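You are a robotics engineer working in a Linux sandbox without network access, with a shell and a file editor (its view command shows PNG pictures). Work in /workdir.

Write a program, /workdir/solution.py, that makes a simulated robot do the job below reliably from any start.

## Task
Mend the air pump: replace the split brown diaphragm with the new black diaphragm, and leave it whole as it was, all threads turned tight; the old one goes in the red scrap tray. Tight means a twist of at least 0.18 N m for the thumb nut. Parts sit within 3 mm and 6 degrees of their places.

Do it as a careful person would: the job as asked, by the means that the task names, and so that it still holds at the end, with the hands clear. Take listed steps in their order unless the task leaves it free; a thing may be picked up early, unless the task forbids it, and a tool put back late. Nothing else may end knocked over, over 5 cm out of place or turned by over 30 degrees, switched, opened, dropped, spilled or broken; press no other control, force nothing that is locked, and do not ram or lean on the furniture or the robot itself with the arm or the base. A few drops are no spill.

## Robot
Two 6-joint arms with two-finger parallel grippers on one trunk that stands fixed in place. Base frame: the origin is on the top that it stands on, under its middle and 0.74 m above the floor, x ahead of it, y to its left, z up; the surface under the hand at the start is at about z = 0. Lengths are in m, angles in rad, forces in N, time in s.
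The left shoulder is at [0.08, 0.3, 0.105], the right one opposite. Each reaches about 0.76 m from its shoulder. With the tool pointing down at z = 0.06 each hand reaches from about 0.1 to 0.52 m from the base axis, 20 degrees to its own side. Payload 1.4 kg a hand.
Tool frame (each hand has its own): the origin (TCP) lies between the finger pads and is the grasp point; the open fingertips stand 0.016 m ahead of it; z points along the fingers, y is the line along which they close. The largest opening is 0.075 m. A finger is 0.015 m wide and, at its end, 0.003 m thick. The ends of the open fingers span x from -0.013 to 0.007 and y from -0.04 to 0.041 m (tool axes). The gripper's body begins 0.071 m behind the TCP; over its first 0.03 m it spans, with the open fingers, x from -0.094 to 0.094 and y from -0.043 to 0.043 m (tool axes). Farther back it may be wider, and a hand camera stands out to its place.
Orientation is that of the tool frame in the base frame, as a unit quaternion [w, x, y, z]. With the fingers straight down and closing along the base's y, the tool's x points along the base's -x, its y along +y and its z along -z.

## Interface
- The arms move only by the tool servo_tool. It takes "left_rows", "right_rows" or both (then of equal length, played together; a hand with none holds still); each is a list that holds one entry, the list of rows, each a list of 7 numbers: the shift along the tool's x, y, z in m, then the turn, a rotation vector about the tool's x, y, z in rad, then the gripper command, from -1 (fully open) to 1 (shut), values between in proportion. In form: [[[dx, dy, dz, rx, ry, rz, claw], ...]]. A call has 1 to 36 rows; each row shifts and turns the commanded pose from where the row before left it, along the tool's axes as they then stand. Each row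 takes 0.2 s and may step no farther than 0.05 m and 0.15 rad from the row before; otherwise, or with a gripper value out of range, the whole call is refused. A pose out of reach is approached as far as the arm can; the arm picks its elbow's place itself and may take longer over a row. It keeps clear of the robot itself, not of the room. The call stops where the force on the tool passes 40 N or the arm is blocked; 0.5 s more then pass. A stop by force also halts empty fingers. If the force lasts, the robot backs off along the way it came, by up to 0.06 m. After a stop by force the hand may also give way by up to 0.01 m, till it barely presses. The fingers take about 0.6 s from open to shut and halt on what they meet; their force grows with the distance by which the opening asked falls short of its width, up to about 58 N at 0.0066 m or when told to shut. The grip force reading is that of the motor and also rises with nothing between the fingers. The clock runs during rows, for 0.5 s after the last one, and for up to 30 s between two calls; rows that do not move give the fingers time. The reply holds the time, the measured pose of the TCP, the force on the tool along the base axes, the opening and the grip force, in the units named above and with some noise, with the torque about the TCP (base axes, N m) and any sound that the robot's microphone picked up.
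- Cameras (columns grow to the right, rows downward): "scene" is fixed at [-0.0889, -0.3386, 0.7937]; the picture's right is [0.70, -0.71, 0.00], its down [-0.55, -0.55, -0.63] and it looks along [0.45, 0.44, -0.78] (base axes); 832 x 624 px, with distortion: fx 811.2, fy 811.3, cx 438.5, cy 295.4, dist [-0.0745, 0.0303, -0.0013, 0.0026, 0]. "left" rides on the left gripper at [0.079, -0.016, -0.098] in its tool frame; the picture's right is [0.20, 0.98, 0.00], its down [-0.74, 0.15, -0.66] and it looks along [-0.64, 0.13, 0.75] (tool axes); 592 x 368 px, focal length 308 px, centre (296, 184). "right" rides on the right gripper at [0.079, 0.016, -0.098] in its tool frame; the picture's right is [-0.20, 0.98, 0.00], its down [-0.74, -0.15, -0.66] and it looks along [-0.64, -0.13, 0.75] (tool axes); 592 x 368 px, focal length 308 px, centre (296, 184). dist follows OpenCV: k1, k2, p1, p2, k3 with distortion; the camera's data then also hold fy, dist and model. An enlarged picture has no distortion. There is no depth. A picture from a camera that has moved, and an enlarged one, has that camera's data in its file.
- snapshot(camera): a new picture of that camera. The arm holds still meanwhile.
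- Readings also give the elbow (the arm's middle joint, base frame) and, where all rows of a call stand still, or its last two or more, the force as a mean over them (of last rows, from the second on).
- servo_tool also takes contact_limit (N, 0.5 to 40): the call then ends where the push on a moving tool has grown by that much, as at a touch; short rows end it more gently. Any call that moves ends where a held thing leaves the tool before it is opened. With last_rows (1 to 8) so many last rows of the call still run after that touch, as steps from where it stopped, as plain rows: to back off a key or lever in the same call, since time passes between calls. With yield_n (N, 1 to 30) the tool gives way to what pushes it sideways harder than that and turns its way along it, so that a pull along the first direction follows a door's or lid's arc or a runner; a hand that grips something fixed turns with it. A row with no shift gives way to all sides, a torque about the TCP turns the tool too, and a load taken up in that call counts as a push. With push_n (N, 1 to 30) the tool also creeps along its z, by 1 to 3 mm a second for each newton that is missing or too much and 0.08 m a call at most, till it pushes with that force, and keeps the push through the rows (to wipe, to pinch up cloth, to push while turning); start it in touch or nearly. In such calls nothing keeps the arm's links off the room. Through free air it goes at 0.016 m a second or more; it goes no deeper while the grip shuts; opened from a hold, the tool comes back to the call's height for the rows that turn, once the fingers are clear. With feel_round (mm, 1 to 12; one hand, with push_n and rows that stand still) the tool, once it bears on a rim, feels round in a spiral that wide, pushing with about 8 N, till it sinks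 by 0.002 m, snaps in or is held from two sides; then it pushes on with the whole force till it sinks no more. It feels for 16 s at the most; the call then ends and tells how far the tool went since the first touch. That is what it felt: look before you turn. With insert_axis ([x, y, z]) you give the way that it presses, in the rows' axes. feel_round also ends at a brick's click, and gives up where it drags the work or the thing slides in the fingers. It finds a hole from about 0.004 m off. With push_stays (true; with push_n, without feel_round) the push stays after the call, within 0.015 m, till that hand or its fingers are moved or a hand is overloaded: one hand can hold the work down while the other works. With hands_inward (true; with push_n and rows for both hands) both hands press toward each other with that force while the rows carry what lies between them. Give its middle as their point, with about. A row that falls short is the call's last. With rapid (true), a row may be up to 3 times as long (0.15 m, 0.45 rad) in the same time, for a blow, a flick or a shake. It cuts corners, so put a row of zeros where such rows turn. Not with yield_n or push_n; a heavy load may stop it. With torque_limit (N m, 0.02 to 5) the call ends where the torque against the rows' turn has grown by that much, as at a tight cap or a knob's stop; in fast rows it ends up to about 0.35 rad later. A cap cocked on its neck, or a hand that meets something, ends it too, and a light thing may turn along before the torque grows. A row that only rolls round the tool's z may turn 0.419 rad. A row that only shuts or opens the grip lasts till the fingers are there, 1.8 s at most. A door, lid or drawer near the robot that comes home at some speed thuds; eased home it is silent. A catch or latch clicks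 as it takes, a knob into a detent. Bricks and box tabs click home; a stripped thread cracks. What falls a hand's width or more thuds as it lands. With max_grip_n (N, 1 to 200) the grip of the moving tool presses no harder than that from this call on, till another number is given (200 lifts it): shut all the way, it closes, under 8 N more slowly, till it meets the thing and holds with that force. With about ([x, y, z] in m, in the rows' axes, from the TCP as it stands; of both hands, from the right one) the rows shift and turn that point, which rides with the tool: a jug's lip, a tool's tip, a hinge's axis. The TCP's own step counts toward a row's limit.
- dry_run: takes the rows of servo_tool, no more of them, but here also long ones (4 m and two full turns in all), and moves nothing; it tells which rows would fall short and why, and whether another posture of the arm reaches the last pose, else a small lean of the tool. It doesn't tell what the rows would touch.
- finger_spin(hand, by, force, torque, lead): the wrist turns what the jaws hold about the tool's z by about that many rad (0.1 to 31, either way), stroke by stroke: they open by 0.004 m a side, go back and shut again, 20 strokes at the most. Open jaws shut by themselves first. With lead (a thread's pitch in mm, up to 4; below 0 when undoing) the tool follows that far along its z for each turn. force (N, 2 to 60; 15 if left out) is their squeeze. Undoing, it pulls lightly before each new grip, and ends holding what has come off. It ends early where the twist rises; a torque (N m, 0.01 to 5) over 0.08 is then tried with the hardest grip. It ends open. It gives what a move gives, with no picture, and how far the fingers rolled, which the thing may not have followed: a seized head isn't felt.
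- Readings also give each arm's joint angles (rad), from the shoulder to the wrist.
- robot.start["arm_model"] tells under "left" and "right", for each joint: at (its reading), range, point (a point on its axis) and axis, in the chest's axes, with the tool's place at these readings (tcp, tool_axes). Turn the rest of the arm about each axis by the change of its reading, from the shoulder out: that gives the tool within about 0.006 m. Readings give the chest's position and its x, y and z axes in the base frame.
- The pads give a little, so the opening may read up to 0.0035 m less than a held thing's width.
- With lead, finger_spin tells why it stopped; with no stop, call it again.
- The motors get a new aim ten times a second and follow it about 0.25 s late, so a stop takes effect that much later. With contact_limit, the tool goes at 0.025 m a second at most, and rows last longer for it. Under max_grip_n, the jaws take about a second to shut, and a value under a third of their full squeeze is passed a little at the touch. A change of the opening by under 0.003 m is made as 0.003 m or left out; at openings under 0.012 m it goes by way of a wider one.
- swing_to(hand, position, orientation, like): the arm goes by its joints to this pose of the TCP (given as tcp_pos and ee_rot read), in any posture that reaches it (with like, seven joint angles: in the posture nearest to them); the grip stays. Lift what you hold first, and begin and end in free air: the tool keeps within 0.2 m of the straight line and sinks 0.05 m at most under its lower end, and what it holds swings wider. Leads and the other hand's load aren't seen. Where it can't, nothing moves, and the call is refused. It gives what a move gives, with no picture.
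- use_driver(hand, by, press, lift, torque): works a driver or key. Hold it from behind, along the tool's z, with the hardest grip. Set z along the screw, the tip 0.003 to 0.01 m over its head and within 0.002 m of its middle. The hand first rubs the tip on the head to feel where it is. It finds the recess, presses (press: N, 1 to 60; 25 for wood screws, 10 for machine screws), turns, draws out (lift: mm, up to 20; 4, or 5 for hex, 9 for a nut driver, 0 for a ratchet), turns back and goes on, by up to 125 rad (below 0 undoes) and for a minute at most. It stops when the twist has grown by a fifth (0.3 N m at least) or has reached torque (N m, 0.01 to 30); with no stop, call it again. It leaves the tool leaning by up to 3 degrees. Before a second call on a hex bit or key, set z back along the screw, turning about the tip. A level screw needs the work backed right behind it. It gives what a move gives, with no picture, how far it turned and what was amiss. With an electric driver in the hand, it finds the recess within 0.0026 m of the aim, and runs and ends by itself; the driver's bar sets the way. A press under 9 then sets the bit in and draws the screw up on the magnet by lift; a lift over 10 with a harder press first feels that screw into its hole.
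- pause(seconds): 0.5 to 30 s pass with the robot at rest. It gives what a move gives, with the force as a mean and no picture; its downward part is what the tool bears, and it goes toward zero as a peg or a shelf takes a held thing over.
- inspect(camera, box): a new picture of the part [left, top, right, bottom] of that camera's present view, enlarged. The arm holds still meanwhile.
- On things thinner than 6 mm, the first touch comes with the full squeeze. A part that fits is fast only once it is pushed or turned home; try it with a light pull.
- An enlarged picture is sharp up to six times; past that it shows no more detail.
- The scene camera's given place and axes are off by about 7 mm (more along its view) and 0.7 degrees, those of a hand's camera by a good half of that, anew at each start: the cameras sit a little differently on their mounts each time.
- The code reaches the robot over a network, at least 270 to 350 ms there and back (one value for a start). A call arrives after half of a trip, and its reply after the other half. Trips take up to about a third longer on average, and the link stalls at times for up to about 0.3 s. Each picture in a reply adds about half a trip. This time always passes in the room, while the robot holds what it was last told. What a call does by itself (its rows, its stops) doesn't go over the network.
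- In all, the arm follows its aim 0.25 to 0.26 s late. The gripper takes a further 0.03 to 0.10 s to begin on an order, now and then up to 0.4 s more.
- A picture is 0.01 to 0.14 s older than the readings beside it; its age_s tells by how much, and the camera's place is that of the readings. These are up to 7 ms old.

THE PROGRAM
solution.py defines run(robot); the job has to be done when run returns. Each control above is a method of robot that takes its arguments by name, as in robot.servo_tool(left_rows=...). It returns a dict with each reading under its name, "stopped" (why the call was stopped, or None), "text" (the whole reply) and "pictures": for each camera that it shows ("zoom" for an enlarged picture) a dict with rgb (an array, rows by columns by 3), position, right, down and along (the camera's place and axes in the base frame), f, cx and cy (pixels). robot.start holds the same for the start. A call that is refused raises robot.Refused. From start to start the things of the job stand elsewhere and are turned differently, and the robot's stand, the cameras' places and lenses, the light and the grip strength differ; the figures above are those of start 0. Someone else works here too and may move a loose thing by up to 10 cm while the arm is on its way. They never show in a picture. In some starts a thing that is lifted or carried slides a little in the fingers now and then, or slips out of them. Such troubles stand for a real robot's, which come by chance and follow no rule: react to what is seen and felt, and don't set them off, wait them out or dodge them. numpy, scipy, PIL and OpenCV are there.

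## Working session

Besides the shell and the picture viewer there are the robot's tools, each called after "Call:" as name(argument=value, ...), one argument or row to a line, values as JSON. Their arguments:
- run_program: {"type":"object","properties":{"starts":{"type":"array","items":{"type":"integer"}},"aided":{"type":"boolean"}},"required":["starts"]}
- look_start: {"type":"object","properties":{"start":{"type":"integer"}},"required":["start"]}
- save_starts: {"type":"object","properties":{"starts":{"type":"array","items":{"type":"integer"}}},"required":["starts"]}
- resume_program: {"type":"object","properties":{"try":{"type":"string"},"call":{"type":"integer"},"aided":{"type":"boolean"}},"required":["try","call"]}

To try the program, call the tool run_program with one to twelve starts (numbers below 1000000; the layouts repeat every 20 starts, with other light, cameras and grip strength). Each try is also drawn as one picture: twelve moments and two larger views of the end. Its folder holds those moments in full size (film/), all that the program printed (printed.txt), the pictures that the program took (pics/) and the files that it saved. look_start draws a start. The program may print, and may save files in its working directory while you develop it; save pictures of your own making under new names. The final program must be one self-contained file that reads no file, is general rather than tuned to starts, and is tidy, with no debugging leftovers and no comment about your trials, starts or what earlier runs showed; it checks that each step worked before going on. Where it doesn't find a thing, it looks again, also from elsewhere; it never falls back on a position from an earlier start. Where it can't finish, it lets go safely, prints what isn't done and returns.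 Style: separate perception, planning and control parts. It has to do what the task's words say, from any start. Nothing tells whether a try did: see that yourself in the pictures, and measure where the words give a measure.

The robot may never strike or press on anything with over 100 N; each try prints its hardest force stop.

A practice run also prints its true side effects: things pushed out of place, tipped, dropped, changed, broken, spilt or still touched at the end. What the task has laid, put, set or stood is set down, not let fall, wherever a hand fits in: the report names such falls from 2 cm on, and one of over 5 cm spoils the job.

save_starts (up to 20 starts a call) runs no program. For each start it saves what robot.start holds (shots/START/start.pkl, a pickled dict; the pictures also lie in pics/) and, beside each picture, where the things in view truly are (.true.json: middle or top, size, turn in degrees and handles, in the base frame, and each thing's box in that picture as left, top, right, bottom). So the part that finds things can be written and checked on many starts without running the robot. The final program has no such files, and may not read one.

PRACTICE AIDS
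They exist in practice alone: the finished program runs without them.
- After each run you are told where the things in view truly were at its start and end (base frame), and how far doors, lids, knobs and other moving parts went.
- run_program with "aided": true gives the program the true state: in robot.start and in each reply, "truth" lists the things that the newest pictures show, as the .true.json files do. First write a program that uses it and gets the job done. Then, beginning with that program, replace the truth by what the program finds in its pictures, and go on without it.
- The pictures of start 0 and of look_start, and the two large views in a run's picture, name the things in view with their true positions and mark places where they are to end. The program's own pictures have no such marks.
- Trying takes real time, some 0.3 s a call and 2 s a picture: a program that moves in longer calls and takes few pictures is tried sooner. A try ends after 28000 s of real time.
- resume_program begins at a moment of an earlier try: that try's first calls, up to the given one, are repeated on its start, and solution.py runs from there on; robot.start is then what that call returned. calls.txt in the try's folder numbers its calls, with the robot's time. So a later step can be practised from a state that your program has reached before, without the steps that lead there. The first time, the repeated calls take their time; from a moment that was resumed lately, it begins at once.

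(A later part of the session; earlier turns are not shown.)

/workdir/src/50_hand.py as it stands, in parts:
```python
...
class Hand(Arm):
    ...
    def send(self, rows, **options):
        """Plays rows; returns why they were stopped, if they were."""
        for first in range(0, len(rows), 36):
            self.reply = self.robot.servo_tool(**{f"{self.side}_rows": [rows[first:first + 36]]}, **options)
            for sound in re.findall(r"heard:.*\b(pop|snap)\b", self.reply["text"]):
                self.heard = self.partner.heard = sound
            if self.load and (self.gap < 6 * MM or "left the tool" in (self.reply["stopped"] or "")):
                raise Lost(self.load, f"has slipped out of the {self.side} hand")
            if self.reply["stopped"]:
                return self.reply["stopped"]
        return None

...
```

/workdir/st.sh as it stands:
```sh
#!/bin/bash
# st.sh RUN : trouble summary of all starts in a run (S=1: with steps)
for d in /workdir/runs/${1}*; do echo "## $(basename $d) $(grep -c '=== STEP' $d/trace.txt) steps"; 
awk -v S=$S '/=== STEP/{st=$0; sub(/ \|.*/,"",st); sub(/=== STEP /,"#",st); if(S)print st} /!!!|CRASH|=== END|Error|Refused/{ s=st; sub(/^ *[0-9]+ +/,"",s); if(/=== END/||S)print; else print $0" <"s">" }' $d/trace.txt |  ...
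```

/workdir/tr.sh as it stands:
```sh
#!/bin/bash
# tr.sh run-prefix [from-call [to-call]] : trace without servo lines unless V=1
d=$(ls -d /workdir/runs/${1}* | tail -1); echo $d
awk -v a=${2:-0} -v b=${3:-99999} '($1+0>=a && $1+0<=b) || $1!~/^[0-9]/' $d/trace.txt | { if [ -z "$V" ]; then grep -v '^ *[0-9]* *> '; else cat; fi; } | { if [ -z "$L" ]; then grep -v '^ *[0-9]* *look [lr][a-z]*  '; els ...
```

View /workdir/runs/061_start73/film.png

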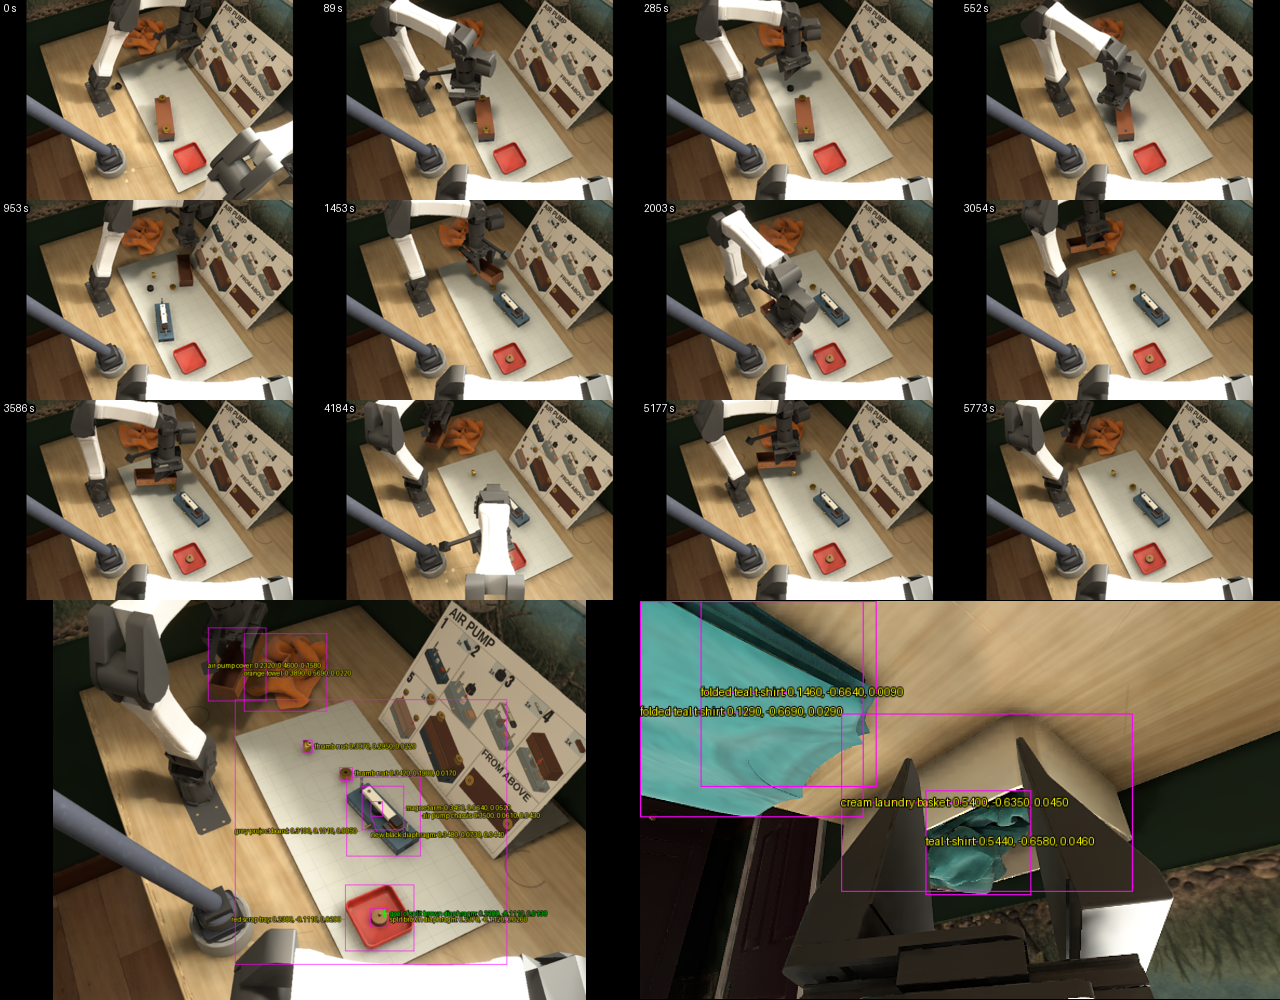

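```bash
cd /workdir && V=1 ./tr.sh 061_start73 600 656 | cut -c1-200 | head -90
```

```text
/workdir/runs/061_start73
 600 held lever gap17.3 [14.3 -0.1 17.5] L0.79 S0.94 n137 [0.1 0. -0.3 0.2] | slip L0.79 S0.92 n136 [0.3 -0. -0.8 0.6]
 600 = -> (228.2,56.8,47.0) y-109.9 t0.0 [2.1s]
 601 > l 5r [217.4 30.8 68.6] F [-0.4 -0.3 2.3] Mz -0.02 gap 17.3 
 601 let_go left lever
 602 > l 1r [217.4 30.9 68.7] F [0.3 -1.4 1.2] Mz -0.01 gap 34.3 
 603 > l 3r [217.3 33.3 93.] F [-1.3 1. -1.1] Mz 0.0 gap 34.3 
 604 > l 1r [218.3 31.1 99.1] F [-0.1 3. -1.3] Mz -0.05 gap 34.3 
 606 confirm pump L0.73 S0.66 n654 v0.40 (226.8,54.3,9.0) y-109.7 t0.0 d [-0.4 0.4 0.2]
 606 seated lever L0.98 S0.87 n388 [-0.1 -0.3 0.9 0.3 4. -0.1]
 606 === STEP 20 fit the cover | real 1723s cpu 208s sim 1324s
 606 fetch cover
 607 > dry every row is in reach
 607 plan cover -> transfer left c0.6 reach c0.6 (419.3,245.7,9.0) y67.2 t0.0 tool[-112.8 -0. 0.] 
 607 pick cover transfer left c0.6 reach c0.6 (419.3,245.7,9.0) y67.2 t0.0 tool[-112.8 -0. 0.]
 607 approach left cover (419.3,245.7,38.0) y67.2 t180.0
 608 > l 1r [218.7 31.3 99.9] F [0. -1. 0.4] Mz 0.01 gap 72.4 
 609 > l 15r [429.3 241. 92.6] F [1. 1.3 2.1] Mz -0.05 gap 72.4 
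 610 confirm cover L0.65 S0.85 n117 v0.74 (419.2,245.7,9.0) y67.2 t0.0 d [-0.2 -0. 0.]
 611 > l 3r [429.3 241.4 63.6] F [-0.4 0.5 0.9] Mz 0.0 gap 72.4 
 612 confirm cover L0.63 S0.87 n143 v0.81 (419.2,245.8,9.0) y67.2 t0.0 d [0.1 0.1 -0.]
 613 > l 2r [428.7 240.9 41.4] F [3.9 -1.8 0.7] Mz 0.01 gap 72.4 
 614 confirm cover L0.54 S0.87 n158 v0.81 (419.3,245.7,9.0) y67.2 t0.0 d [0.1 -0.1 -0.]
 615 > l 1r max_grip_n=20 [428. 239.4 40.5] F [1.7 -0.4 1.4] Mz 0.05 gap 55.8 
 617 > l 6r [425.6 240.8 65.2] F [0.9 0.6 -1.] Mz -0.01 gap 55.8 
 618 > l 1r [427.4 240.5 71.6] F [-4.5 1.3 -3.3] Mz 0.01 gap 55.8 
 619 held cover gap55.8 [0.1 0.1 28.9] L0.42 S0.86 n139 [-0.1 0.1 -1. 0.5] | slip L0.43 S0.87 n141 [-0.5 0.1 -1. 0.6]
 619 reach_for left -> reach c0.0 (226.8,54.3,31.0) y70.3 t0.0 tool[-109.6 -0.5 -0.1] 
 619 engage left cover reach c0.0 (226.8,54.3,31.0) y70.3 t0.0 tool[-109.6 -0.5 -0.1]
 619 line_up left cover reach c0.0 (226.8,54.3,31.0) y70.3 t0.0 tool[-109.6 -0.5 -0.1]
 620 > l 11r [376.2 96.7 130.2] F [-1.6 0.7 -1.4] Mz 0.0 gap 55.8 
 622 confirm pump L0.84 S0.65 n618 v0.90 (227.3,54.1,9.0) y-109.8 t0.0 d [0.5 -0.2 -0.1]
 623 > l 9r [223.9 45. 114.7] F [0.1 -1.8 0.9] Mz -0.04 gap 55.8 
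 624 > l 1r [223.7 44.2 116.5] F [0.1 0.3 -1.8] Mz -0.03 gap 55.8 
 626 held cover gap55.8 [0.1 0.1 28.9] L0.62 S0.84 n275 [-0.1 0.1 -1.2 0.5] | slip L0.63 S0.84 n275 [-0.3 0.1 -1.1 0.6]
 627 > l 5r [222.8 43.4 91.2] F [1.2 -1.9 2.6] Mz 0.04 gap 55.8 
 628 > l 1r [222.2 43. 91.] F [1.1 -1.7 5.3] Mz -0.01 gap 55.8 
 629 > l 1r [222.8 43.7 90.5] F [-1.3 0.9 2.7] Mz 0.0 gap 55.8 
 630 > l 1r [223.1 43.5 89.5] F [-2.6 1. 3.9] Mz 0.07 gap 55.8 
 632 held cover gap55.8 [0.1 0.1 28.9] L0.65 S0.82 n272 [-0. 0. -1.2 1.5] | slip L0.67 S0.80 n271 [-1.3 0. -0.9 1.8]
 632 = -> (0.0,0.0,22.0) y180.0 t0.0 [1.8s]
 633 > l 13r [222.5 43.2 88.4] F [-0.9 0.2 10.5] Mz 0.06 gap 55.8 
 635 > l 12r [222.4 42.4 86.7] F [-0.6 -0.8 16.3] Mz 0.05 gap 55.8 
 637 > l 11r [223. 42.1 82.8] F [-2.5 -1.3 20.9] Mz 0.05 gap 55.8 
 639 > l 8r [223.8 41.9 74.3] F [-2.6 0.1 20.2] Mz 0.04 gap 55.8 
 641 > l 10r [223.5 41.6 72.2] F [-2.9 -0.1 21.4] Mz 0.03 gap 55.8 
 642 held cover gap55.8 [0.1 0.1 28.9] L0.61 S0.41 n67 [0. 0.6 0.3 -0.6] | slip L0.60 S0.58 n88 [0.2 -0.5 1.1 -8.3]
 643 > l 11r [222.4 41.3 67.1] F [-2.3 -3.4 19.1] Mz 0.12 gap 55.8 
 644 held cover gap55.8 [-4. -0.4 29.7] L0.56 S0.43 n67 [0.1 0.6 0.8 -0.1] | slip L0.59 S0.48 n73 [-2.3 -0.5 10. -0.7]
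 644 = -> (227.3,54.1,31.0) y70.2 t0.0 [3.2s]
 645 > l 4r [222.1 41.5 64.] F [-2.4 -1.2 20.9] Mz 0.11 gap 55.8 
 645 let_go left cover
 646 > l 1r [222.6 42.2 65.6] F [0.8 -2.7 1.2] Mz -0.03 gap 71.7 ["left hand out of reach, approached as far as the arm can: row 1 (row 1: the arm can't take that pose fr
 647 > l 3r [220.5 50.3 55.5] F [0.8 -1.1 -1.3] Mz 0.0 gap 71.7 
 648 > l 5r [224.1 42.5 95.7] F [0.2 -0.7 -1.3] Mz 0.09 gap 71.7 
 650 confirm pump L0.75 S0.50 n163 v0.79 (225.4,54.8,9.0) y-109.0 t0.0 d [-1.9 0.8 0.7]
 650 seated cover L0.79 S0.76 n223 [0.3 -0.6 -1.3 0.2 4.2 -0.7]
 650 === STEP 21 screw on and tighten the thumb nut 1 | real 1847s cpu 214s sim 1388s
 650 start_nut thumb nut 1
 650 fetch thumb nut 1
 651 > dry every row is in reach
 651 plan thumb nut 1 -> transfer left c0.0 reach c0.0 (333.7,188.5,9.0) y88.9 t0.0 tool[88.9 -0. 0.] 
 651 pick thumb nut 1 transfer left c0.0 reach c0.0 (333.7,188.5,9.0) y88.9 t0.0 tool[88.9 -0. 0.]
 651 approach left thumb nut 1 (333.7,188.5,28.5) y-91.1 t180.0
 652 > l 1r [223.3 43.3 97.2] F [-0.9 1.6 -0.2] Mz -0.03 gap 55.8 
 653 > l 31r [326.4 195.1 82.7] F [-0.4 2.7 3.8] Mz -0.17 gap 55.8 
 654 > l 2r [339.7 190.6 81.2] F [0.7 1.9 2.3] Mz -0.08 gap 55.8 
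 655 confirm thumb nut 1 L0.00 S0.05 n3 v1.00 BAD (332.4,189.1,9.0) y-61.1 t0.0 d [-1.3 0.6 0.]
 655 !!! Trouble: the thumb nut 1 is not to be seen where it was.
 655 === STEP 22 find the thumb nut 1 | real 1876s cpu 215s sim 1401s
 655 make_safe 
 656 > l 4r [352.5 186.3 108.7] F [-1.3 0.1 -2.2] Mz -0.04 gap 55.8 
```

```bash
cd /workdir && cat ev.py dev/80_dev.py | cut -c1-220; cat mg.py | head -30
```

```text
import os; os.environ['OMP_NUM_THREADS']='1'
import glob,pickle,json,sys,time
_cwd=os.getcwd(); os.makedirs('/tmp/ev',exist_ok=True); os.chdir('/tmp/ev')
exec(open('/workdir/off.py').read()); os.chdir(_cwd)
globals().update(RAW)
OLDORDER=['thumb nut 1','thumb nut 2','cover','lever','old diaphragm','new diaphragm','scrap tray','pump']
class Run:
    def __init__(s,prefix):
        s.dir=sorted(glob.glob(f'/workdir/runs/{prefix}*'))[-1]; s.events=[]
        with open(s.dir+'/events.pkl','rb') as f:
            while True:
                try: s.events.append(pickle.load(f))
                except EOFError: break
        s.pics=[]
        for j in sorted(glob.glob(s.dir+'/pics/*.json')):
            if j.endswith('true.json'): continue
            d=json.load(open(j)); s.pics.append((j[:-4]+'png',d))
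        s.key=np.array([np.r_[d['position'],np.array(d['along'])*.1,d['f']*1e-4] for _,d in s.pics])
        s.calls=[l.split()[-1] for l in open(s.dir+'/calls.txt')]
    def file(s,m):
        k=np.r_[m['given'][:3,3],m['given'][:3,2]*.1,m['f']*1e-4]; d=norm(s.key-k,axis=1); c=np.nonzero(d<d.min()+2e-6)[0]
        if len(c)>1:
            idx=sum(x in('snapshot','inspect') for x in s.calls[:m['n']])+2; c=[c[np.abs(c-idx).argmin()]]
        return s.pics[c[0]]
    def view(s,m):
        f,d=s.file(m); d=dict(d,rgb=cv2.imread(f)[:,:,::-1]); v=View(d); v.pose=m['pose'].copy(); v.grey=m['grey']; v.covered=cv2.imdecode(m['covered'],0); v.n=m['n']; v.file=f
        v.mount=m['mount'] if 'mount' in m else np.eye(4) if m['tool'] is None else inv(m['tool'])@v.pose
        return v
    def bench(s,e):
        b=Bench(); b.board=e['bench']['board']; ps_=e['bench']['parts']
        if not isinstance(ps_,dict): ps_=dict(zip(OLDORDER,ps_))
        for p in b.parts: p.__dict__.update(ps_[p.name])
        return b
    def get(s,n,kind=None,part=None):
        e=next(e for e in s.events if e.get('n',e['views'][-1]['n'])>=n and kind in(None,e['kind']) and (part is None or part in e['part'])); return s.open(e)
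    def open(s,e):
        b=s.bench(e) if e['bench'] else Bench(); return [s.view(m) for m in e['views']],next(p for p in b.parts if p.name==e['part']),b,e
def label(im,t): cv2.putText(im,t,(4,16),0,.55,(0,0,0),3); cv2.putText(im,t,(4,16),0,.55,(255,255,255),1); return im
def gim(a,sc=1): return cv2.resize(cv2.cvtColor(np.clip(a*255,0,255).astype(np.uint8),cv2.COLOR_GRAY2BGR),None,fx=sc,fy=sc)
TN={'new diaphragm':'new black diaphragm','old diaphragm':'split brown diaphragm','cover':'air pump cover','lever':'magnet arm','pump':'air pump chassis','scrap tray':'red scrap tray'}
def crop(im,c,h=100):
    x,y=np.array(c).astype(int); x=np.clip(x,-h,im.shape[1]+h); y=np.clip(y,-h,im.shape[0]+h); im=cv2.copyMakeBorder(im,h*3,h*3,h*3,h*3,0); return im[y+2*h:y+4*h,x+2*h:x+4*h].copy()
ROBOT=None


# ---------------------------------------------------------------- dev only
import copyreg, pickle, time, os, sys, traceback
np.set_printoptions(precision=2, suppress=True, linewidth=200)
SC=np.array([1e3,1e3,1e3,57.3,57.3,57.3])
def pad(): _print('.'+' '*2500+'.')
def ypr(T): return np.round(Rotation.from_matrix(T[:3,:3]@np.diag([-1.,1,-1])).as_euler('ZYX',degrees=True),1)
def ps(T): return f"({T[0,3]*1e3:.1f},{T[1,3]*1e3:.1f},{T[2,3]*1e3:.1f}) y{yaw_of(T)/DEG:.1f} t{tilt_of(T)/DEG:.1f}"
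class G: n=0; k=0; stop=999; depth=0; truth=None; t0=time.time(); out=open('trace.txt','w'); last=None; reg=True; time=0
def say(*a): _print(f"{G.n:4d} {'  '*G.depth}"+' '.join(str(x) for x in a),file=G.out,flush=True)
def extra(r): return [l[:260] for l in r['text'].split('\n') if not l.startswith(('left_','right_','time','chest','left joints','right joints'))]
class Counting:
    def __init__(s,robot): s.__dict__.update(robot=robot,start=robot.start,Refused=robot.Refused)
    def __getattr__(s,k):
        f=getattr(s.robot,k)
        def g(*a,**kw):
            G.n+=1; r=f(*a,**kw); G.last=r; G.time=r.get('time',G.time)
            if k=='servo_tool':
                side='left' if 'left_rows' in kw else 'right'; x=extra(r)
                say(f"> {side[0]} {len(kw[side+'_rows'][0])}r",*[f'{a}={b}' for a,b in kw.items() if 'rows' not in a],np.round(np.array(r[side+'_tcp_pos'])*1e3,1),'F',np.array(r[side+'_ft_force']),'Mz',r[side+'_wrist_tor
            elif k=='dry_run': say('> dry',r['text'][:110])
            if r.get('truth'): G.truth=r['truth']
            return r
        return g
def desc(x):
    if isinstance(x,Part): return x.name
    if isinstance(x,Hand): return x.side
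    if isinstance(x,np.ndarray) and x.shape==(4,4): return ps(x)
    if isinstance(x,np.ndarray) and x.shape==(3,): return str(np.round(x*1e3))
    if isinstance(x,Sighting): return f"L{x.likeness:.2f} S{x.support:.2f} n{x.found:.0f} v{x.shown:.2f} {'' if x.good else 'BAD '}{ps(x.pose)}"
    if isinstance(x,(bool,float,int,str,type(None),np.floating,np.bool_)): return str(x)[:8]
    if isinstance(x,Reach): return f'reach c{x.cost:.1f} {ps(x.pose)} tool{ypr(x.tool)}'
    if isinstance(x,Transfer): return f'transfer {x.arm.side} c{x.cost:.1f} {desc(x.pick)}'
    if isinstance(x,Strokes): return f'strokes {x.arm.side} c{x.cost:.1f} {x.low/DEG:.0f}..{x.high/DEG:.0f} lean{np.arccos(-x.grasp[2,2])/DEG:.0f}'
    if isinstance(x,Hold): return f'hold {x.arm.side} {x.spot*1e3} {ypr(x.tool)}'
    return ''
def trace(owner,name,enter=True):
    f=globals()[name] if owner is None else getattr(owner,name)
    def g(*a,**k):
        args=' '.join(d for d in map(desc,a) if d); t=time.process_time()
        if enter: say(name,args)
        G.depth+=1
        try: r=f(*a,**k)
        finally: G.depth-=1
        if not enter or desc(r) not in('','None'): say('=' if enter else name,'' if enter else args,'->',desc(r),f'[{time.process_time()-t:.1f}s]' if time.process_time()-t>1 else '')
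        return r
    globals().__setitem__(name,g) if owner is None else setattr(owner,name,g)
RAW={n:globals()[n] for n in 'search leads sight_again sight_seated sight_held sight_stud fit_mount register find_board intruder'.split()}
for n in 'examine approach pick set_down park fetch line_up engage let_go unscrew lift_nut twist look_inside hold_down pull_off push_home start_nut make_safe feel_height'.split():
    trace(next(c for c in (Station,Handling,Job) if n in c.__dict__),n)
trace(Handling,'plan',False); trace(Handling,'reach_for',False); trace(Job,'fits_both',False)
def tag(v): v.n=G.n; return v
def vmeta(v): return dict(n=v.n,f=v.f,centre=v.centre,given=v.given,pose=v.pose,grey=v.grey,mount=v.mount,covered=cv2.imencode('.png',v.covered)[1])
def snap(bench): return dict(board=bench.board,parts={p.name:dict(pose=p.pose,sits=p.sits,seat=p.seat,lost=p.lost,astray=p.astray) for p in bench.parts})
def record(kind,views,part,bench,**more):
    with open('events.pkl','ab') as f: pickle.dump(dict(kind=kind,views=[vmeta(v) for v in views],part=part.name,bench=bench and snap(bench),truth=G.truth,n=G.n,**more),f)
_picture,_look,_close=Hand.picture,Hand.look,Hand.close_up
def register(view,board): G.reg=RAW['register'](view,board); return G.reg
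def find_board(view): r=RAW['find_board'](view); say('find_board',G.reg,desc(r)); return r
def look(h,board):
    before=h.pose; v=_look(h,board); say('look',h.side,'' if G.reg else 'UNREG',np.round(v.tool[:3,3]*1e3,1),ypr(v.tool),'innov',np.round(difference(before,v.tool)*SC,1),*(['load',np.round(difference(h.load.seat,inv(G.be
def sight_again(views,part,bench):
    record('confirm',views,part,bench); x=RAW['sight_again'](views,part,bench); y=x or Sighting(Likeness(views,part,bench),part.pose)
    say('confirm',part.name,desc(y),'d',np.round(difference(part.pose,y.pose)*SC,1)[[0,1,5]]); return x
def search(views,part,bench): record('search',views,part,bench); return RAW['search'](views,part,bench)
def leads(view,part,bench):
    record('leads',[view],part,bench); t=time.process_time(); r=RAW['leads'](view,part,bench); say('leads',part.name,'@',view.n,[(round(float(s),2),*np.round(p*1e3).astype(int).tolist()) for s,p in r],f'[{time.process_ti
def sight_seated(views,part,bench):
    record('seated',views,part,bench); r=RAW['sight_seated'](views,part,bench)
    say('seated',part.name,*([f"L{r.likeness:.2f} S{r.support:.2f} n{r.found:.0f}",np.round(difference(part.seat,inv(bench.pump.pose)@r.pose)*SC,1)] if r else ['NONE']))
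    return r
def sight_held(views,part,tool,grasp,gap,slipped):
    if not slipped: record('held',views,part,None,tool=tool,grasp=grasp,gap=gap)
    r=RAW['sight_held'](views,part,tool,grasp,gap,slipped); d=np.round(difference(np.eye(4),inv(tool)@r.pose)*SC,1)[[0,1,2,4]]; t=f"L{r.likeness:.2f} S{r.support:.2f} n{r.found:.0f}{'' if r.good else ' BAD'} {d}"
    if slipped: say('held',part.name,f'gap{gap*1e3:.1f}',np.round(grasp[:3,3]*1e3,1),G.steady,'| slip',t)
    G.steady=t; return r
def sight_stud(views,nut,bench):
    record('stud',views,nut,bench); r=RAW['sight_stud'](views,nut,bench); say('stud',r[:3,3]*1e3,'same' if r is nut.seat else ''); return r
def fit_mount(views,given): r=RAW['fit_mount'](views,given); say('mount',r[0][:3,3]*1e3,given[:3,3]*1e3,round(r[1],2)); return r
for n in 'search plan_strokes pump_stays_down'.split(): trace(None,n,False)
Hand.picture,Hand.look,Hand.close_up=(lambda h: tag(_picture(h))),look,(lambda h,v,p: tag(_close(h,v,p)))
class P(pickle.Pickler):
    def persistent_id(s,o):
        if isinstance(o,type) and globals().get(o.__name__) is o and o.__module__==P.__module__: return o.__name__
        if isinstance(o,Kind): return next(k for k,v in globals().items() if v is o)
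        if isinstance(o,Counting): return 'ROBOT'
    def reducer_override(s,o):
        if type(o).__module__==P.__module__ and not isinstance(o,type) and hasattr(o,'__dict__'):
            d=dict(o.__dict__)
            if isinstance(o,View): d={k:v for k,v in d.items() if k not in('tones','gradients')}; d['matches']={}
            if isinstance(o,Hand): d['reply']={a:b for a,b in o.reply.items() if a!='pictures'}
            if isinstance(o,Job): d['tests_stood']=list(o.tests_stood.items()); d['idle_twists']=list(o.idle_twists.values()); d['recent']=o.recent if any(p.lost for p in o.bench.parts) else []
            return copyreg._reconstructor,(type(o),object,None),d
        return NotImplemented
class Stop(Exception): pass
_attempt=Job.attempt
def attempt(job,action):
    if isinstance(action,partial) and action.func.__name__=='do':
        if (G.stop in action.args[0].name if isinstance(G.stop,str) else G.k>=G.stop): raise Stop
        P(open(f'step{G.k}.ck','wb')).dump((G.n,job)); say('=== STEP',G.k,action.args[0].name,f'| real {time.time()-G.t0:.0f}s cpu {time.process_time():.0f}s sim {G.time:.0f}s'); G.k+=1
    return _attempt(job,action)
Job.attempt=attempt
def main(robot,resume=None,stop=999,hook=None):
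    robot=globals()['ROBOT']=Counting(robot); G.stop=stop
    try:
        if resume:
            G.n,job=load(resume); G.k=int(resume.split('step')[1][:-3]); job.tests_stood=Counter(dict(job.tests_stood)); job.idle_twists=dict(zip(job.hands,job.idle_twists))
        else: job=Job(robot)
        G.bench=job.bench
        if hook: hook(job)
        try: job.work()
        except Stop: pass
        undone=[s.name for s in job.steps()]
        job.finish(); say('=== END','DONE' if not undone else 'UNDONE '+undone[0],f'real {time.time()-G.t0:.0f}s cpu {time.process_time():.0f}s sim {G.time:.0f}s')
    except Exception: say('CRASH',traceback.format_exc()); _print('CRASH')

_print=print
def print(*a,**k):
    if 'file' not in k and a and str(a[0]).startswith('Trouble'): say('!!!',*a)
    else: _print(*a,**k)
def load(path):
    class U(pickle.Unpickler):
        def persistent_load(s,n): return globals()[n]
    return U(open(path,'rb')).load()
import sys,cv2,numpy as np
out=sys.argv[1]; cols=int(sys.argv[2]); sc=float(sys.argv[3]); fs=sys.argv[4:]
ims=[cv2.imread(f) for f in fs]
ims=[cv2.resize(i,None,fx=sc,fy=sc,interpolation=cv2.INTER_AREA if sc<1 else cv2.INTER_CUBIC) for i in ims]
h=max(i.shape[0] for i in ims); w=max(i.shape[1] for i in ims)
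rows=(len(ims)+cols-1)//cols
M=np.zeros((rows*h,cols*w,3),np.uint8)
for k,(i,f) in enumerate(zip(ims,fs)):
    i=i.copy(); p=f.split('/'); cv2.putText(i,(p[1] if p[0]=='runs' else '')+' '+p[-1][:-4],(4,14),0,0.45,(0,255,255),1)
    M[k//cols*h:k//cols*h+i.shape[0],k%cols*w:k%cols*w+i.shape[1]]=i
cv2.imwrite(out,M)
```

```bash
cd /workdir; for s in 94 96 98; do N=12 ./st.sh 061_start$s; done; python3 mg.py v/a.png 3 0.55 runs/061_start94/film/11_*.png runs/061_start96/film/11_*.png runs/061_start98/film/11_*.png runs/061_start102/film/11_*.png runs/061_start111/film/11_*.png runs/061_start73/film/04_*.png
```

```text
## 061_start94 37 steps
 316 !!! DROP cover (430.2,179.1,95.4) y90.8 t1.3 <#7 take off cover>
 317 cover has slipped out of left hand. <#7 take off cover>
 346 !!! DROP lever (274.2,98.3,80.3) y-93.3 t5.6 <#9 take off lever>
 347 lever has slipped out of left hand. <#9 take off lever>
 439 !!! DROP new diaphragm (219.7,254.6,80.8) y15.3 t0.2 <#13 fit new diaphragm>
 440 new diaphragm has slipped out of left hand. <#13 fit new diaphragm>
 552 cover seems to lie where no hand can move it. <#18 fit cover>
 562 cover seems to lie where no hand can move it. <#20 fit cover>
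 571 cover seems to lie where no hand can move it. <#22 fit cover>
 579 cover seems to lie where no hand can move it. <#24 stand cover in a free place>
 587 cover seems to lie where no hand can move it. <#26 stand cover in a free place>
 595 cover seems to lie where no hand can move it. <#28 fit cover>
## 061_start96 35 steps
 153 !!! DROP thumb nut 1 (222.2,198.6,36.0) y-93.3 t1.0 <#5 take off thumb nut 1>
 154 thumb nut 1 has slipped out of left hand. <#5 take off thumb nut 1>
 299 !!! DROP cover (388.7,248.2,35.2) y86.4 t0.3 <#8 take off cover>
 300 cover dropped. <#8 take off cover>
 332 !!! DROP lever (259.7,346.2,68.1) y176.6 t0.4 <#10 take off lever>
 333 lever has slipped out of left hand. <#10 take off lever>
 475 lever does not go onto its pins. <#14 fit lever>
 509 cover has slipped out of left hand. <#16 fit cover>
 535 cover has slipped out of left hand. <#18 fit cover>
 587 cover seems to lie where no hand can move it. <#20 stand cover in a free place>
 599 cover seems to lie where no hand can move it. <#22 stand cover in a free place>
 625 cover seems to lie where no hand can move it. <#24 stand cover in a free place>
## 061_start98 33 steps
 161 !!! DROP thumb nut 1 (364.9,251.9,97.4) y-13.8 t1.2 <#5 take off thumb nut 1>
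 162 thumb nut 1 has slipped out of left hand. <#5 take off thumb nut 1>
 190 !!! DROP thumb nut 1 (288.6,210.0,79.7) y81.2 t140.7 <#7 stand thumb nut 1 in a free place>
 191 thumb nut 1 has slipped out of left hand. <#7 stand thumb nut 1 in a free place>
 220 !!! DROP thumb nut 1 (421.2,-10.7,112.0) y-156.6 t117.3 <#9 stand thumb nut 1 in a free place>
 221 thumb nut 1 has slipped out of right hand. <#9 stand thumb nut 1 in a free place>
 556 thumb nut 1 is not to be seen where it was. <#18 screw on and tighten thumb nut 1>
 573 thumb nut 1 is not to be seen where it was. <#20 screw on and tighten thumb nut 1>
 589 thumb nut 1 is not to be seen where it was. <#22 screw on and tighten thumb nut 1>
 605 thumb nut 1 is not to be seen where it was. <#24 screw on and tighten thumb nut 1>
 622 thumb nut 1 is not to be seen where it was. <#26 screw on and tighten thumb nut 1>
 638 thumb nut 1 is not to be seen where it was. <#28 screw on and tighten thumb nut 1>
```

View /workdir/v/a.png

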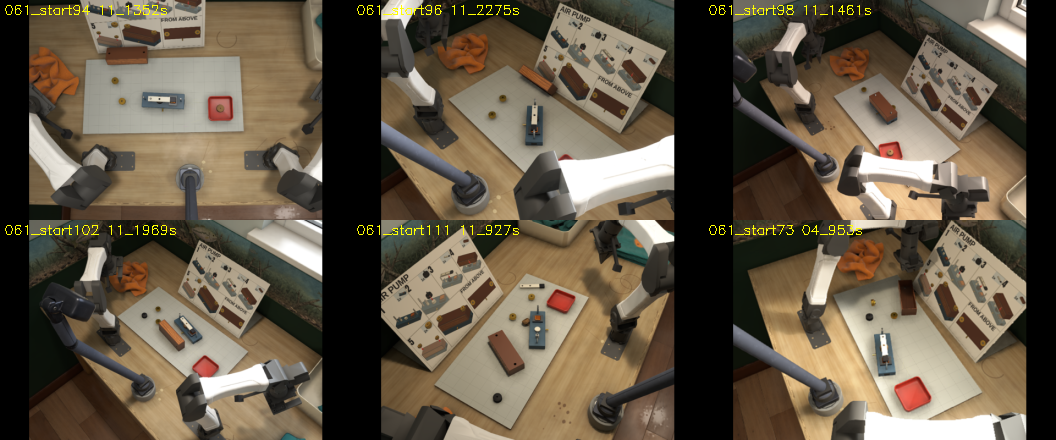

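```bash
cd /workdir && for r in 050 054 055 056 060; do grep -H "slipped out" runs/${r}_*/trace.txt | sed 's/runs.//; s/.trace.txt//; s/  */ /g; s/!!! Trouble: the//; s/has slipped out of the//'; done; ls -d runs/05[0456]_* runs/060_* | wc -l
```

```text
055_start49: 685  thumb nut 2  left hand.
055_start54: 421  new diaphragm  left hand.
055_start56: 272  thumb nut 2  left hand.
056_start60: 161  thumb nut 1  left hand.
056_start62: 454  lever  left hand.
056_start67: 329  lever  left hand.
060_start81: 510  thumb nut 1  left hand.
060_start85: 384  thumb nut 2  left hand.
060_start86: 455  new diaphragm  left hand.
060_start86: 576  new diaphragm  left hand.
48
```

```bash
cd /workdir && ./tr.sh 061_start98 218 590 | grep -v leads | awk '/STEP (1[0-9]|20|21) /{p=1} /STEP (11|12|13|14|15|16|17) /{p=0} p' | cut -c1-190 | head -50; ./tr.sh 061_start111 470 490 | cut -c1-190 | head -24
```

```text
 221 === STEP 10 find the thumb nut 1 | real 644s cpu 105s sim 496s
 221 make_safe 
 226 examine thumb nut 1 [415. 111. 21.]
 233 search thumb nut 1 -> L0.92 S0.56 n135 v0.64 (410.1,109.5,9.0) y-0.0 t0.0 [1.3s]
 548 === STEP 18 screw on and tighten the thumb nut 1 | real 1462s cpu 166s sim 1092s
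 548 start_nut thumb nut 1
 548 fetch thumb nut 1
 549 plan thumb nut 1 -> transfer left c1.1 reach c0.4 (410.1,109.5,9.0) y-0.0 t0.0 tool[-0. 0. 0.] [1.1s]
 549 pick thumb nut 1 transfer left c1.1 reach c0.4 (410.1,109.5,9.0) y-0.0 t0.0 tool[-0. 0. 0.]
 549 approach left thumb nut 1 (410.1,109.5,28.5) y180.0 t180.0
 552 confirm thumb nut 1 L0.93 S0.99 n20 v0.38 (409.8,109.7,9.0) y-0.0 t0.0 d [-0.3 0.2 0.]
 556 confirm thumb nut 1 L0.91 S0.99 n9 v0.07 BAD (409.6,110.2,9.0) y-0.0 t0.0 d [-0.3 0.4 0.]
 556 !!! Trouble: the thumb nut 1 is not to be seen where it was.
 556 === STEP 19 find the thumb nut 1 | real 1475s cpu 168s sim 1107s
 556 make_safe 
 559 examine thumb nut 1 [411. 110. 22.]
 567 search thumb nut 1 -> L0.89 S0.51 n174 v1.00 (410.1,110.0,9.0) y0.0 t0.0 [1.4s]
 567 === STEP 20 screw on and tighten the thumb nut 1 | real 1515s cpu 175s sim 1144s
 567 start_nut thumb nut 1
 567 fetch thumb nut 1
 568 plan thumb nut 1 -> transfer left c2.0 reach c1.4 (410.1,110.0,9.0) y-15.0 t0.0 tool[-15. 0. 0.] [1.2s]
 568 pick thumb nut 1 transfer left c2.0 reach c1.4 (410.1,110.0,9.0) y-15.0 t0.0 tool[-15. 0. 0.]
 568 approach left thumb nut 1 (410.1,110.0,28.5) y165.0 t180.0
 570 confirm thumb nut 1 L0.94 S0.99 n14 v0.30 (409.6,110.2,9.0) y0.0 t0.0 d [-0.5 0.2 0.]
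 573 confirm thumb nut 1 L0.78 S0.99 n7 v0.03 BAD (409.7,110.1,9.0) y0.0 t0.0 d [0.1 -0.1 0.]
 573 !!! Trouble: the thumb nut 1 is not to be seen where it was.
 573 === STEP 21 find the thumb nut 1 | real 1529s cpu 177s sim 1157s
 573 make_safe 
 576 examine thumb nut 1 [411. 110. 22.]
 584 search thumb nut 1 -> L0.90 S0.52 n189 v1.00 (410.1,110.1,9.0) y0.0 t0.0 [1.4s]
 584 === STEP 22 screw on and tighten the thumb nut 1 | real 1567s cpu 185s sim 1194s
 584 start_nut thumb nut 1
 584 fetch thumb nut 1
 585 plan thumb nut 1 -> transfer left c2.8 reach c2.2 (410.1,110.1,9.0) y0.0 t0.0 tool[0. 0. -0.] [1.1s]
 585 pick thumb nut 1 transfer left c2.8 reach c2.2 (410.1,110.1,9.0) y0.0 t0.0 tool[0. 0. -0.]
 585 approach left thumb nut 1 (410.1,110.1,28.5) y-180.0 t180.0
 587 confirm thumb nut 1 L0.94 S0.99 n21 v0.40 (409.8,109.8,9.0) y0.0 t0.0 d [-0.3 -0.3 -0.]
 589 confirm thumb nut 1 L0.94 S0.99 n10 v0.09 BAD (409.6,109.9,9.0) y0.0 t0.0 d [-0.2 0.1 0.]
 589 !!! Trouble: the thumb nut 1 is not to be seen where it was.
 589 === STEP 23 find the thumb nut 1 | real 1580s cpu 187s sim 1206s
 589 make_safe 
/workdir/runs/061_start111
 470 confirm pump L0.86 S0.75 n314 v0.71 (312.3,-167.0,9.0) y-63.1 t0.0 d [0.1 -0. 0.1]
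 470 seated old diaphragm L0.95 S0.68 n80 [0.1 -0. 0.7 -0.1 0.6 0.]
 479 !!! DROP old diaphragm (318.7,-243.5,118.3) y-36.2 t5.3
 480 !!! Trouble: the old diaphragm has slipped out of the right hand.
 480 === STEP 15 find the old diaphragm | real 1222s cpu 135s sim 914s
 480 make_safe 
 481 !!! Trouble: there is no clear way for the left hand.
 481 === STEP 16 find the old diaphragm | real 1224s cpu 136s sim 917s
 481 make_safe 
 481 !!! Trouble: there is no clear way for the left hand.
 481 === STEP 17 find the old diaphragm | real 1224s cpu 136s sim 917s
 481 make_safe 
 481 !!! Trouble: there is no clear way for the left hand.
 481 === STEP 18 find the old diaphragm | real 1224s cpu 136s sim 917s
 481 make_safe 
 481 !!! Trouble: there is no clear way for the left hand.
 481 === STEP 19 find the old diaphragm | real 1224s cpu 136s sim 917s
 481 make_safe 
 481 !!! Trouble: there is no clear way for the left hand.
 481 === STEP 20 find the old diaphragm | real 1224s cpu 136s sim 917s
 481 make_safe 
 481 !!! Trouble: there is no clear way for the left hand.
 481 === STEP 21 find the old diaphragm | real 1224s cpu 136s sim 917s
```

```bash
cd /workdir && ./tr.sh 061_start94 305 345 | grep -v leads | cut -c1-170 | head -24;  ./tr.sh 061_start94 550 580 | grep -v leads| cut -c1-170 | head -14; ./tr.sh 061_start96 298 318 | grep -v leads| cut -c1-170 | head -12; ./tr.sh 061_start96 495 600 | grep -v leads| cut -c1-170 | head -50
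```

```text
/workdir/runs/061_start94
 306 confirm pump L0.78 S0.88 n150 v0.76 (273.6,95.9,9.0) y86.9 t0.0 d [0.1 -0.2 0.]
 306 seated cover L0.91 S0.96 n150 [-0.2 0. 0.1 0. -0.4 0.1]
 308 confirm pump L0.79 S0.83 n157 v0.74 (273.6,95.6,9.0) y87.0 t0.0 d [-0. -0.2 0.]
 308 seated cover L0.92 S0.92 n154 [-0.1 -0. -0. -0. -0.3 0.]
 312 held cover gap55.8 [0.3 0.1 26.6] L0.70 S0.90 n141 [-0.1 -0. 0.1 0.1] | slip L0.70 S0.70 n105 [-2.7 -0.8 -1.5 -2.1]
 312 reach_for left -> reach c1.6 (383.3,132.0,9.0) y90.9 t0.0 tool[-89.4 0.3 -0.4] 
 312 set_down left reach c1.6 (383.3,132.0,9.0) y90.9 t0.0 tool[-89.4 0.3 -0.4] 0.025
 316 !!! DROP cover (430.2,179.1,95.4) y90.8 t1.3
 317 !!! Trouble: the cover has slipped out of the left hand.
 317 === STEP 8 find the cover | real 749s cpu 52s sim 587s
 317 make_safe 
 322 examine cover [448. 264. 20.]
 330 search cover -> L0.58 S0.52 n189 v0.70 (453.0,233.1,0.0) y91.3 t0.0 [1.1s]
 330 === STEP 9 take off the lever | real 797s cpu 59s sim 633s
 330 look_inside 
 335 confirm pump L0.70 S0.65 n707 v0.98 (273.7,96.0,9.0) y-93.0 t0.0 d [0. 0. -0.]
 335 seated lever L0.96 S0.77 n229 [-0.2 0. 0.1 -0.1 4. -0.]
 335 park lever
 336 plan lever -> transfer left c0.5 reach c0.2 (273.9,99.2,47.1) y-93.1 t4.0 tool[-93.1 4. -0.1] 
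 336 pick lever transfer left c0.5 reach c0.2 (273.9,99.2,47.1) y-93.1 t4.0 tool[-93.1 4. -0.1]
 336 approach left lever (273.0,83.0,64.0) y86.9 t176.0
 339 confirm pump L0.86 S0.71 n278 v0.43 (273.7,96.3,9.0) y-93.1 t0.0 d [-0.1 0.3 -0.]
 339 seated lever L0.95 S0.84 n131 [-0.1 0. 0.4 0.1 5.9 0.2]
/workdir/runs/061_start94
 552 confirm pump L0.90 S0.66 n638 v0.38 (273.6,96.5,9.0) y-92.9 t0.0 d [-0.1 0.2 0.2]
 552 seated lever L0.96 S0.87 n388 [0. -0.2 1.1 0.8 3.6 0.4]
 552 === STEP 18 fit the cover | real 1440s cpu 142s sim 1117s
 552 fetch cover
 552 plan cover -> None 
 552 park cover
 552 plan cover -> None 
 552 !!! Trouble: the cover seems to lie where no hand can move it.
 552 === STEP 19 find the cover | real 1441s cpu 142s sim 1117s
 552 make_safe 
 555 examine cover [450. 215. 20.]
 562 search cover -> L0.81 S0.42 n126 v0.83 (453.4,237.3,0.0) y91.8 t0.0 [1.7s]
 562 === STEP 20 fit the cover | real 1475s cpu 150s sim 1146s
/workdir/runs/061_start96
 299 !!! DROP cover (388.7,248.2,35.2) y86.4 t0.3
 300 !!! Trouble: the cover dropped.
 300 === STEP 9 find the cover | real 764s cpu 53s sim 548s
 300 make_safe 
 304 examine cover [391. 213. 29.]
 310 search cover -> L0.69 S0.52 n193 v0.73 (415.0,261.1,9.0) y85.7 t0.0 [2.1s]
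 310 === STEP 10 take off the lever | real 799s cpu 60s sim 574s
 310 look_inside 
 314 confirm pump L0.81 S0.70 n745 v0.86 (293.3,58.1,9.0) y-138.7 t0.0 d [-0. -0. 0.]
 314 seated lever L0.96 S0.77 n251 [-0.1 0.2 0.4 0. 3.9 -0.]
 314 park lever
/workdir/runs/061_start96
 496 confirm pump L0.84 S0.66 n810 v0.48 (293.3,58.3,9.0) y-138.8 t0.0 d [-0.1 0.1 0.]
 496 seated lever L0.86 S0.86 n475 [-0.5 -0.3 1.2 -0.6 2.9 -0.2]
 496 === STEP 16 fit the cover | real 1318s cpu 123s sim 960s
 496 fetch cover
 497 plan cover -> transfer left c0.3 reach c0.1 (415.0,261.1,9.0) y85.7 t0.0 tool[-94.3 0. -0.] 
 497 pick cover transfer left c0.3 reach c0.1 (415.0,261.1,9.0) y85.7 t0.0 tool[-94.3 0. -0.]
 497 approach left cover (415.0,261.1,38.0) y85.7 t180.0
 500 confirm cover L0.80 S0.95 n132 v0.62 (415.0,261.1,9.0) y85.5 t0.0 d [0.1 -0.1 -0.2]
 502 confirm cover L0.85 S0.95 n158 v0.68 (414.8,261.2,9.0) y85.6 t0.0 d [-0.2 0.1 0.1]
 505 confirm cover L0.87 S0.96 n176 v0.67 (414.3,261.4,9.0) y85.7 t0.0 d [-0.6 0.2 0.1]
 509 !!! Trouble: the cover has slipped out of the left hand.
 509 === STEP 17 find the cover | real 1340s cpu 124s sim 984s
 509 make_safe 
 513 examine cover [420. 278. 29.]
 519 search cover -> L0.76 S0.85 n368 v0.89 (415.8,259.5,9.0) y86.5 t0.0 [1.3s]
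 519 === STEP 18 fit the cover | real 1367s cpu 131s sim 1002s
 519 fetch cover
 520 plan cover -> transfer left c1.3 reach c1.2 (415.8,259.5,9.0) y86.5 t0.0 tool[-93.5 0. 0.] 
 520 pick cover transfer left c1.3 reach c1.2 (415.8,259.5,9.0) y86.5 t0.0 tool[-93.5 0. 0.]
 520 approach left cover (415.8,259.5,38.0) y86.5 t180.0
 523 confirm cover L0.81 S0.96 n137 v0.68 (416.1,259.3,9.0) y86.5 t0.0 d [0.3 -0.2 0.]
 525 confirm cover L0.87 S0.96 n158 v0.68 (416.0,259.4,9.0) y86.5 t0.0 d [-0.2 0.1 0.]
 527 confirm cover L0.86 S0.95 n171 v0.67 (415.4,259.7,9.0) y86.7 t0.0 d [-0.6 0.3 0.2]
 534 held cover gap55.6 [0.7 0. 30.1] L0.79 S0.96 n158 [-0.1 -0. 0.2 -0.3] | slip L0.81 S0.95 n156 [-0.5 0. 0.4 -0.2]
 534 reach_for left -> reach c0.2 (293.3,58.3,31.0) y41.2 t0.0 tool[-138.7 0.4 -0.] 
 534 engage left cover reach c0.2 (293.3,58.3,31.0) y41.2 t0.0 tool[-138.7 0.4 -0.]
 534 line_up left cover reach c0.2 (293.3,58.3,31.0) y41.2 t0.0 tool[-138.7 0.4 -0.]
 535 !!! Trouble: the cover has slipped out of the left hand.
 535 === STEP 19 find the cover | real 1394s cpu 133s sim 1028s
 535 make_safe 
 555 examine cover [488. 187. 20.]
 561 search cover -> None [1.9s]
 561 search cover -> None [1.2s]
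 580 examine cover [473. 137. 20.]
 587 search cover -> L0.51 S0.50 n246 v0.95 (451.0,188.0,10.8) y88.6 t60.6 [1.2s]
 587 === STEP 20 stand the cover in a free place | real 1586s cpu 169s sim 1211s
 587 park cover
 587 plan cover -> None 
 587 !!! Trouble: the cover seems to lie where no hand can move it.
 587 === STEP 21 find the cover | real 1587s cpu 170s sim 1211s
 587 make_safe 
 593 examine cover [453. 167. 20.]
 599 search cover -> L0.57 S0.46 n185 v0.81 (436.9,191.4,24.6) y88.1 t64.9 [1.2s]
 599 === STEP 22 stand the cover in a free place | real 1629s cpu 177s sim 1250s
 599 park cover
 599 plan cover -> None 
 599 !!! Trouble: the cover seems to lie where no hand can move it.
 599 === STEP 23 find the cover | real 1629s cpu 177s sim 1250s
 599 make_safe 
```

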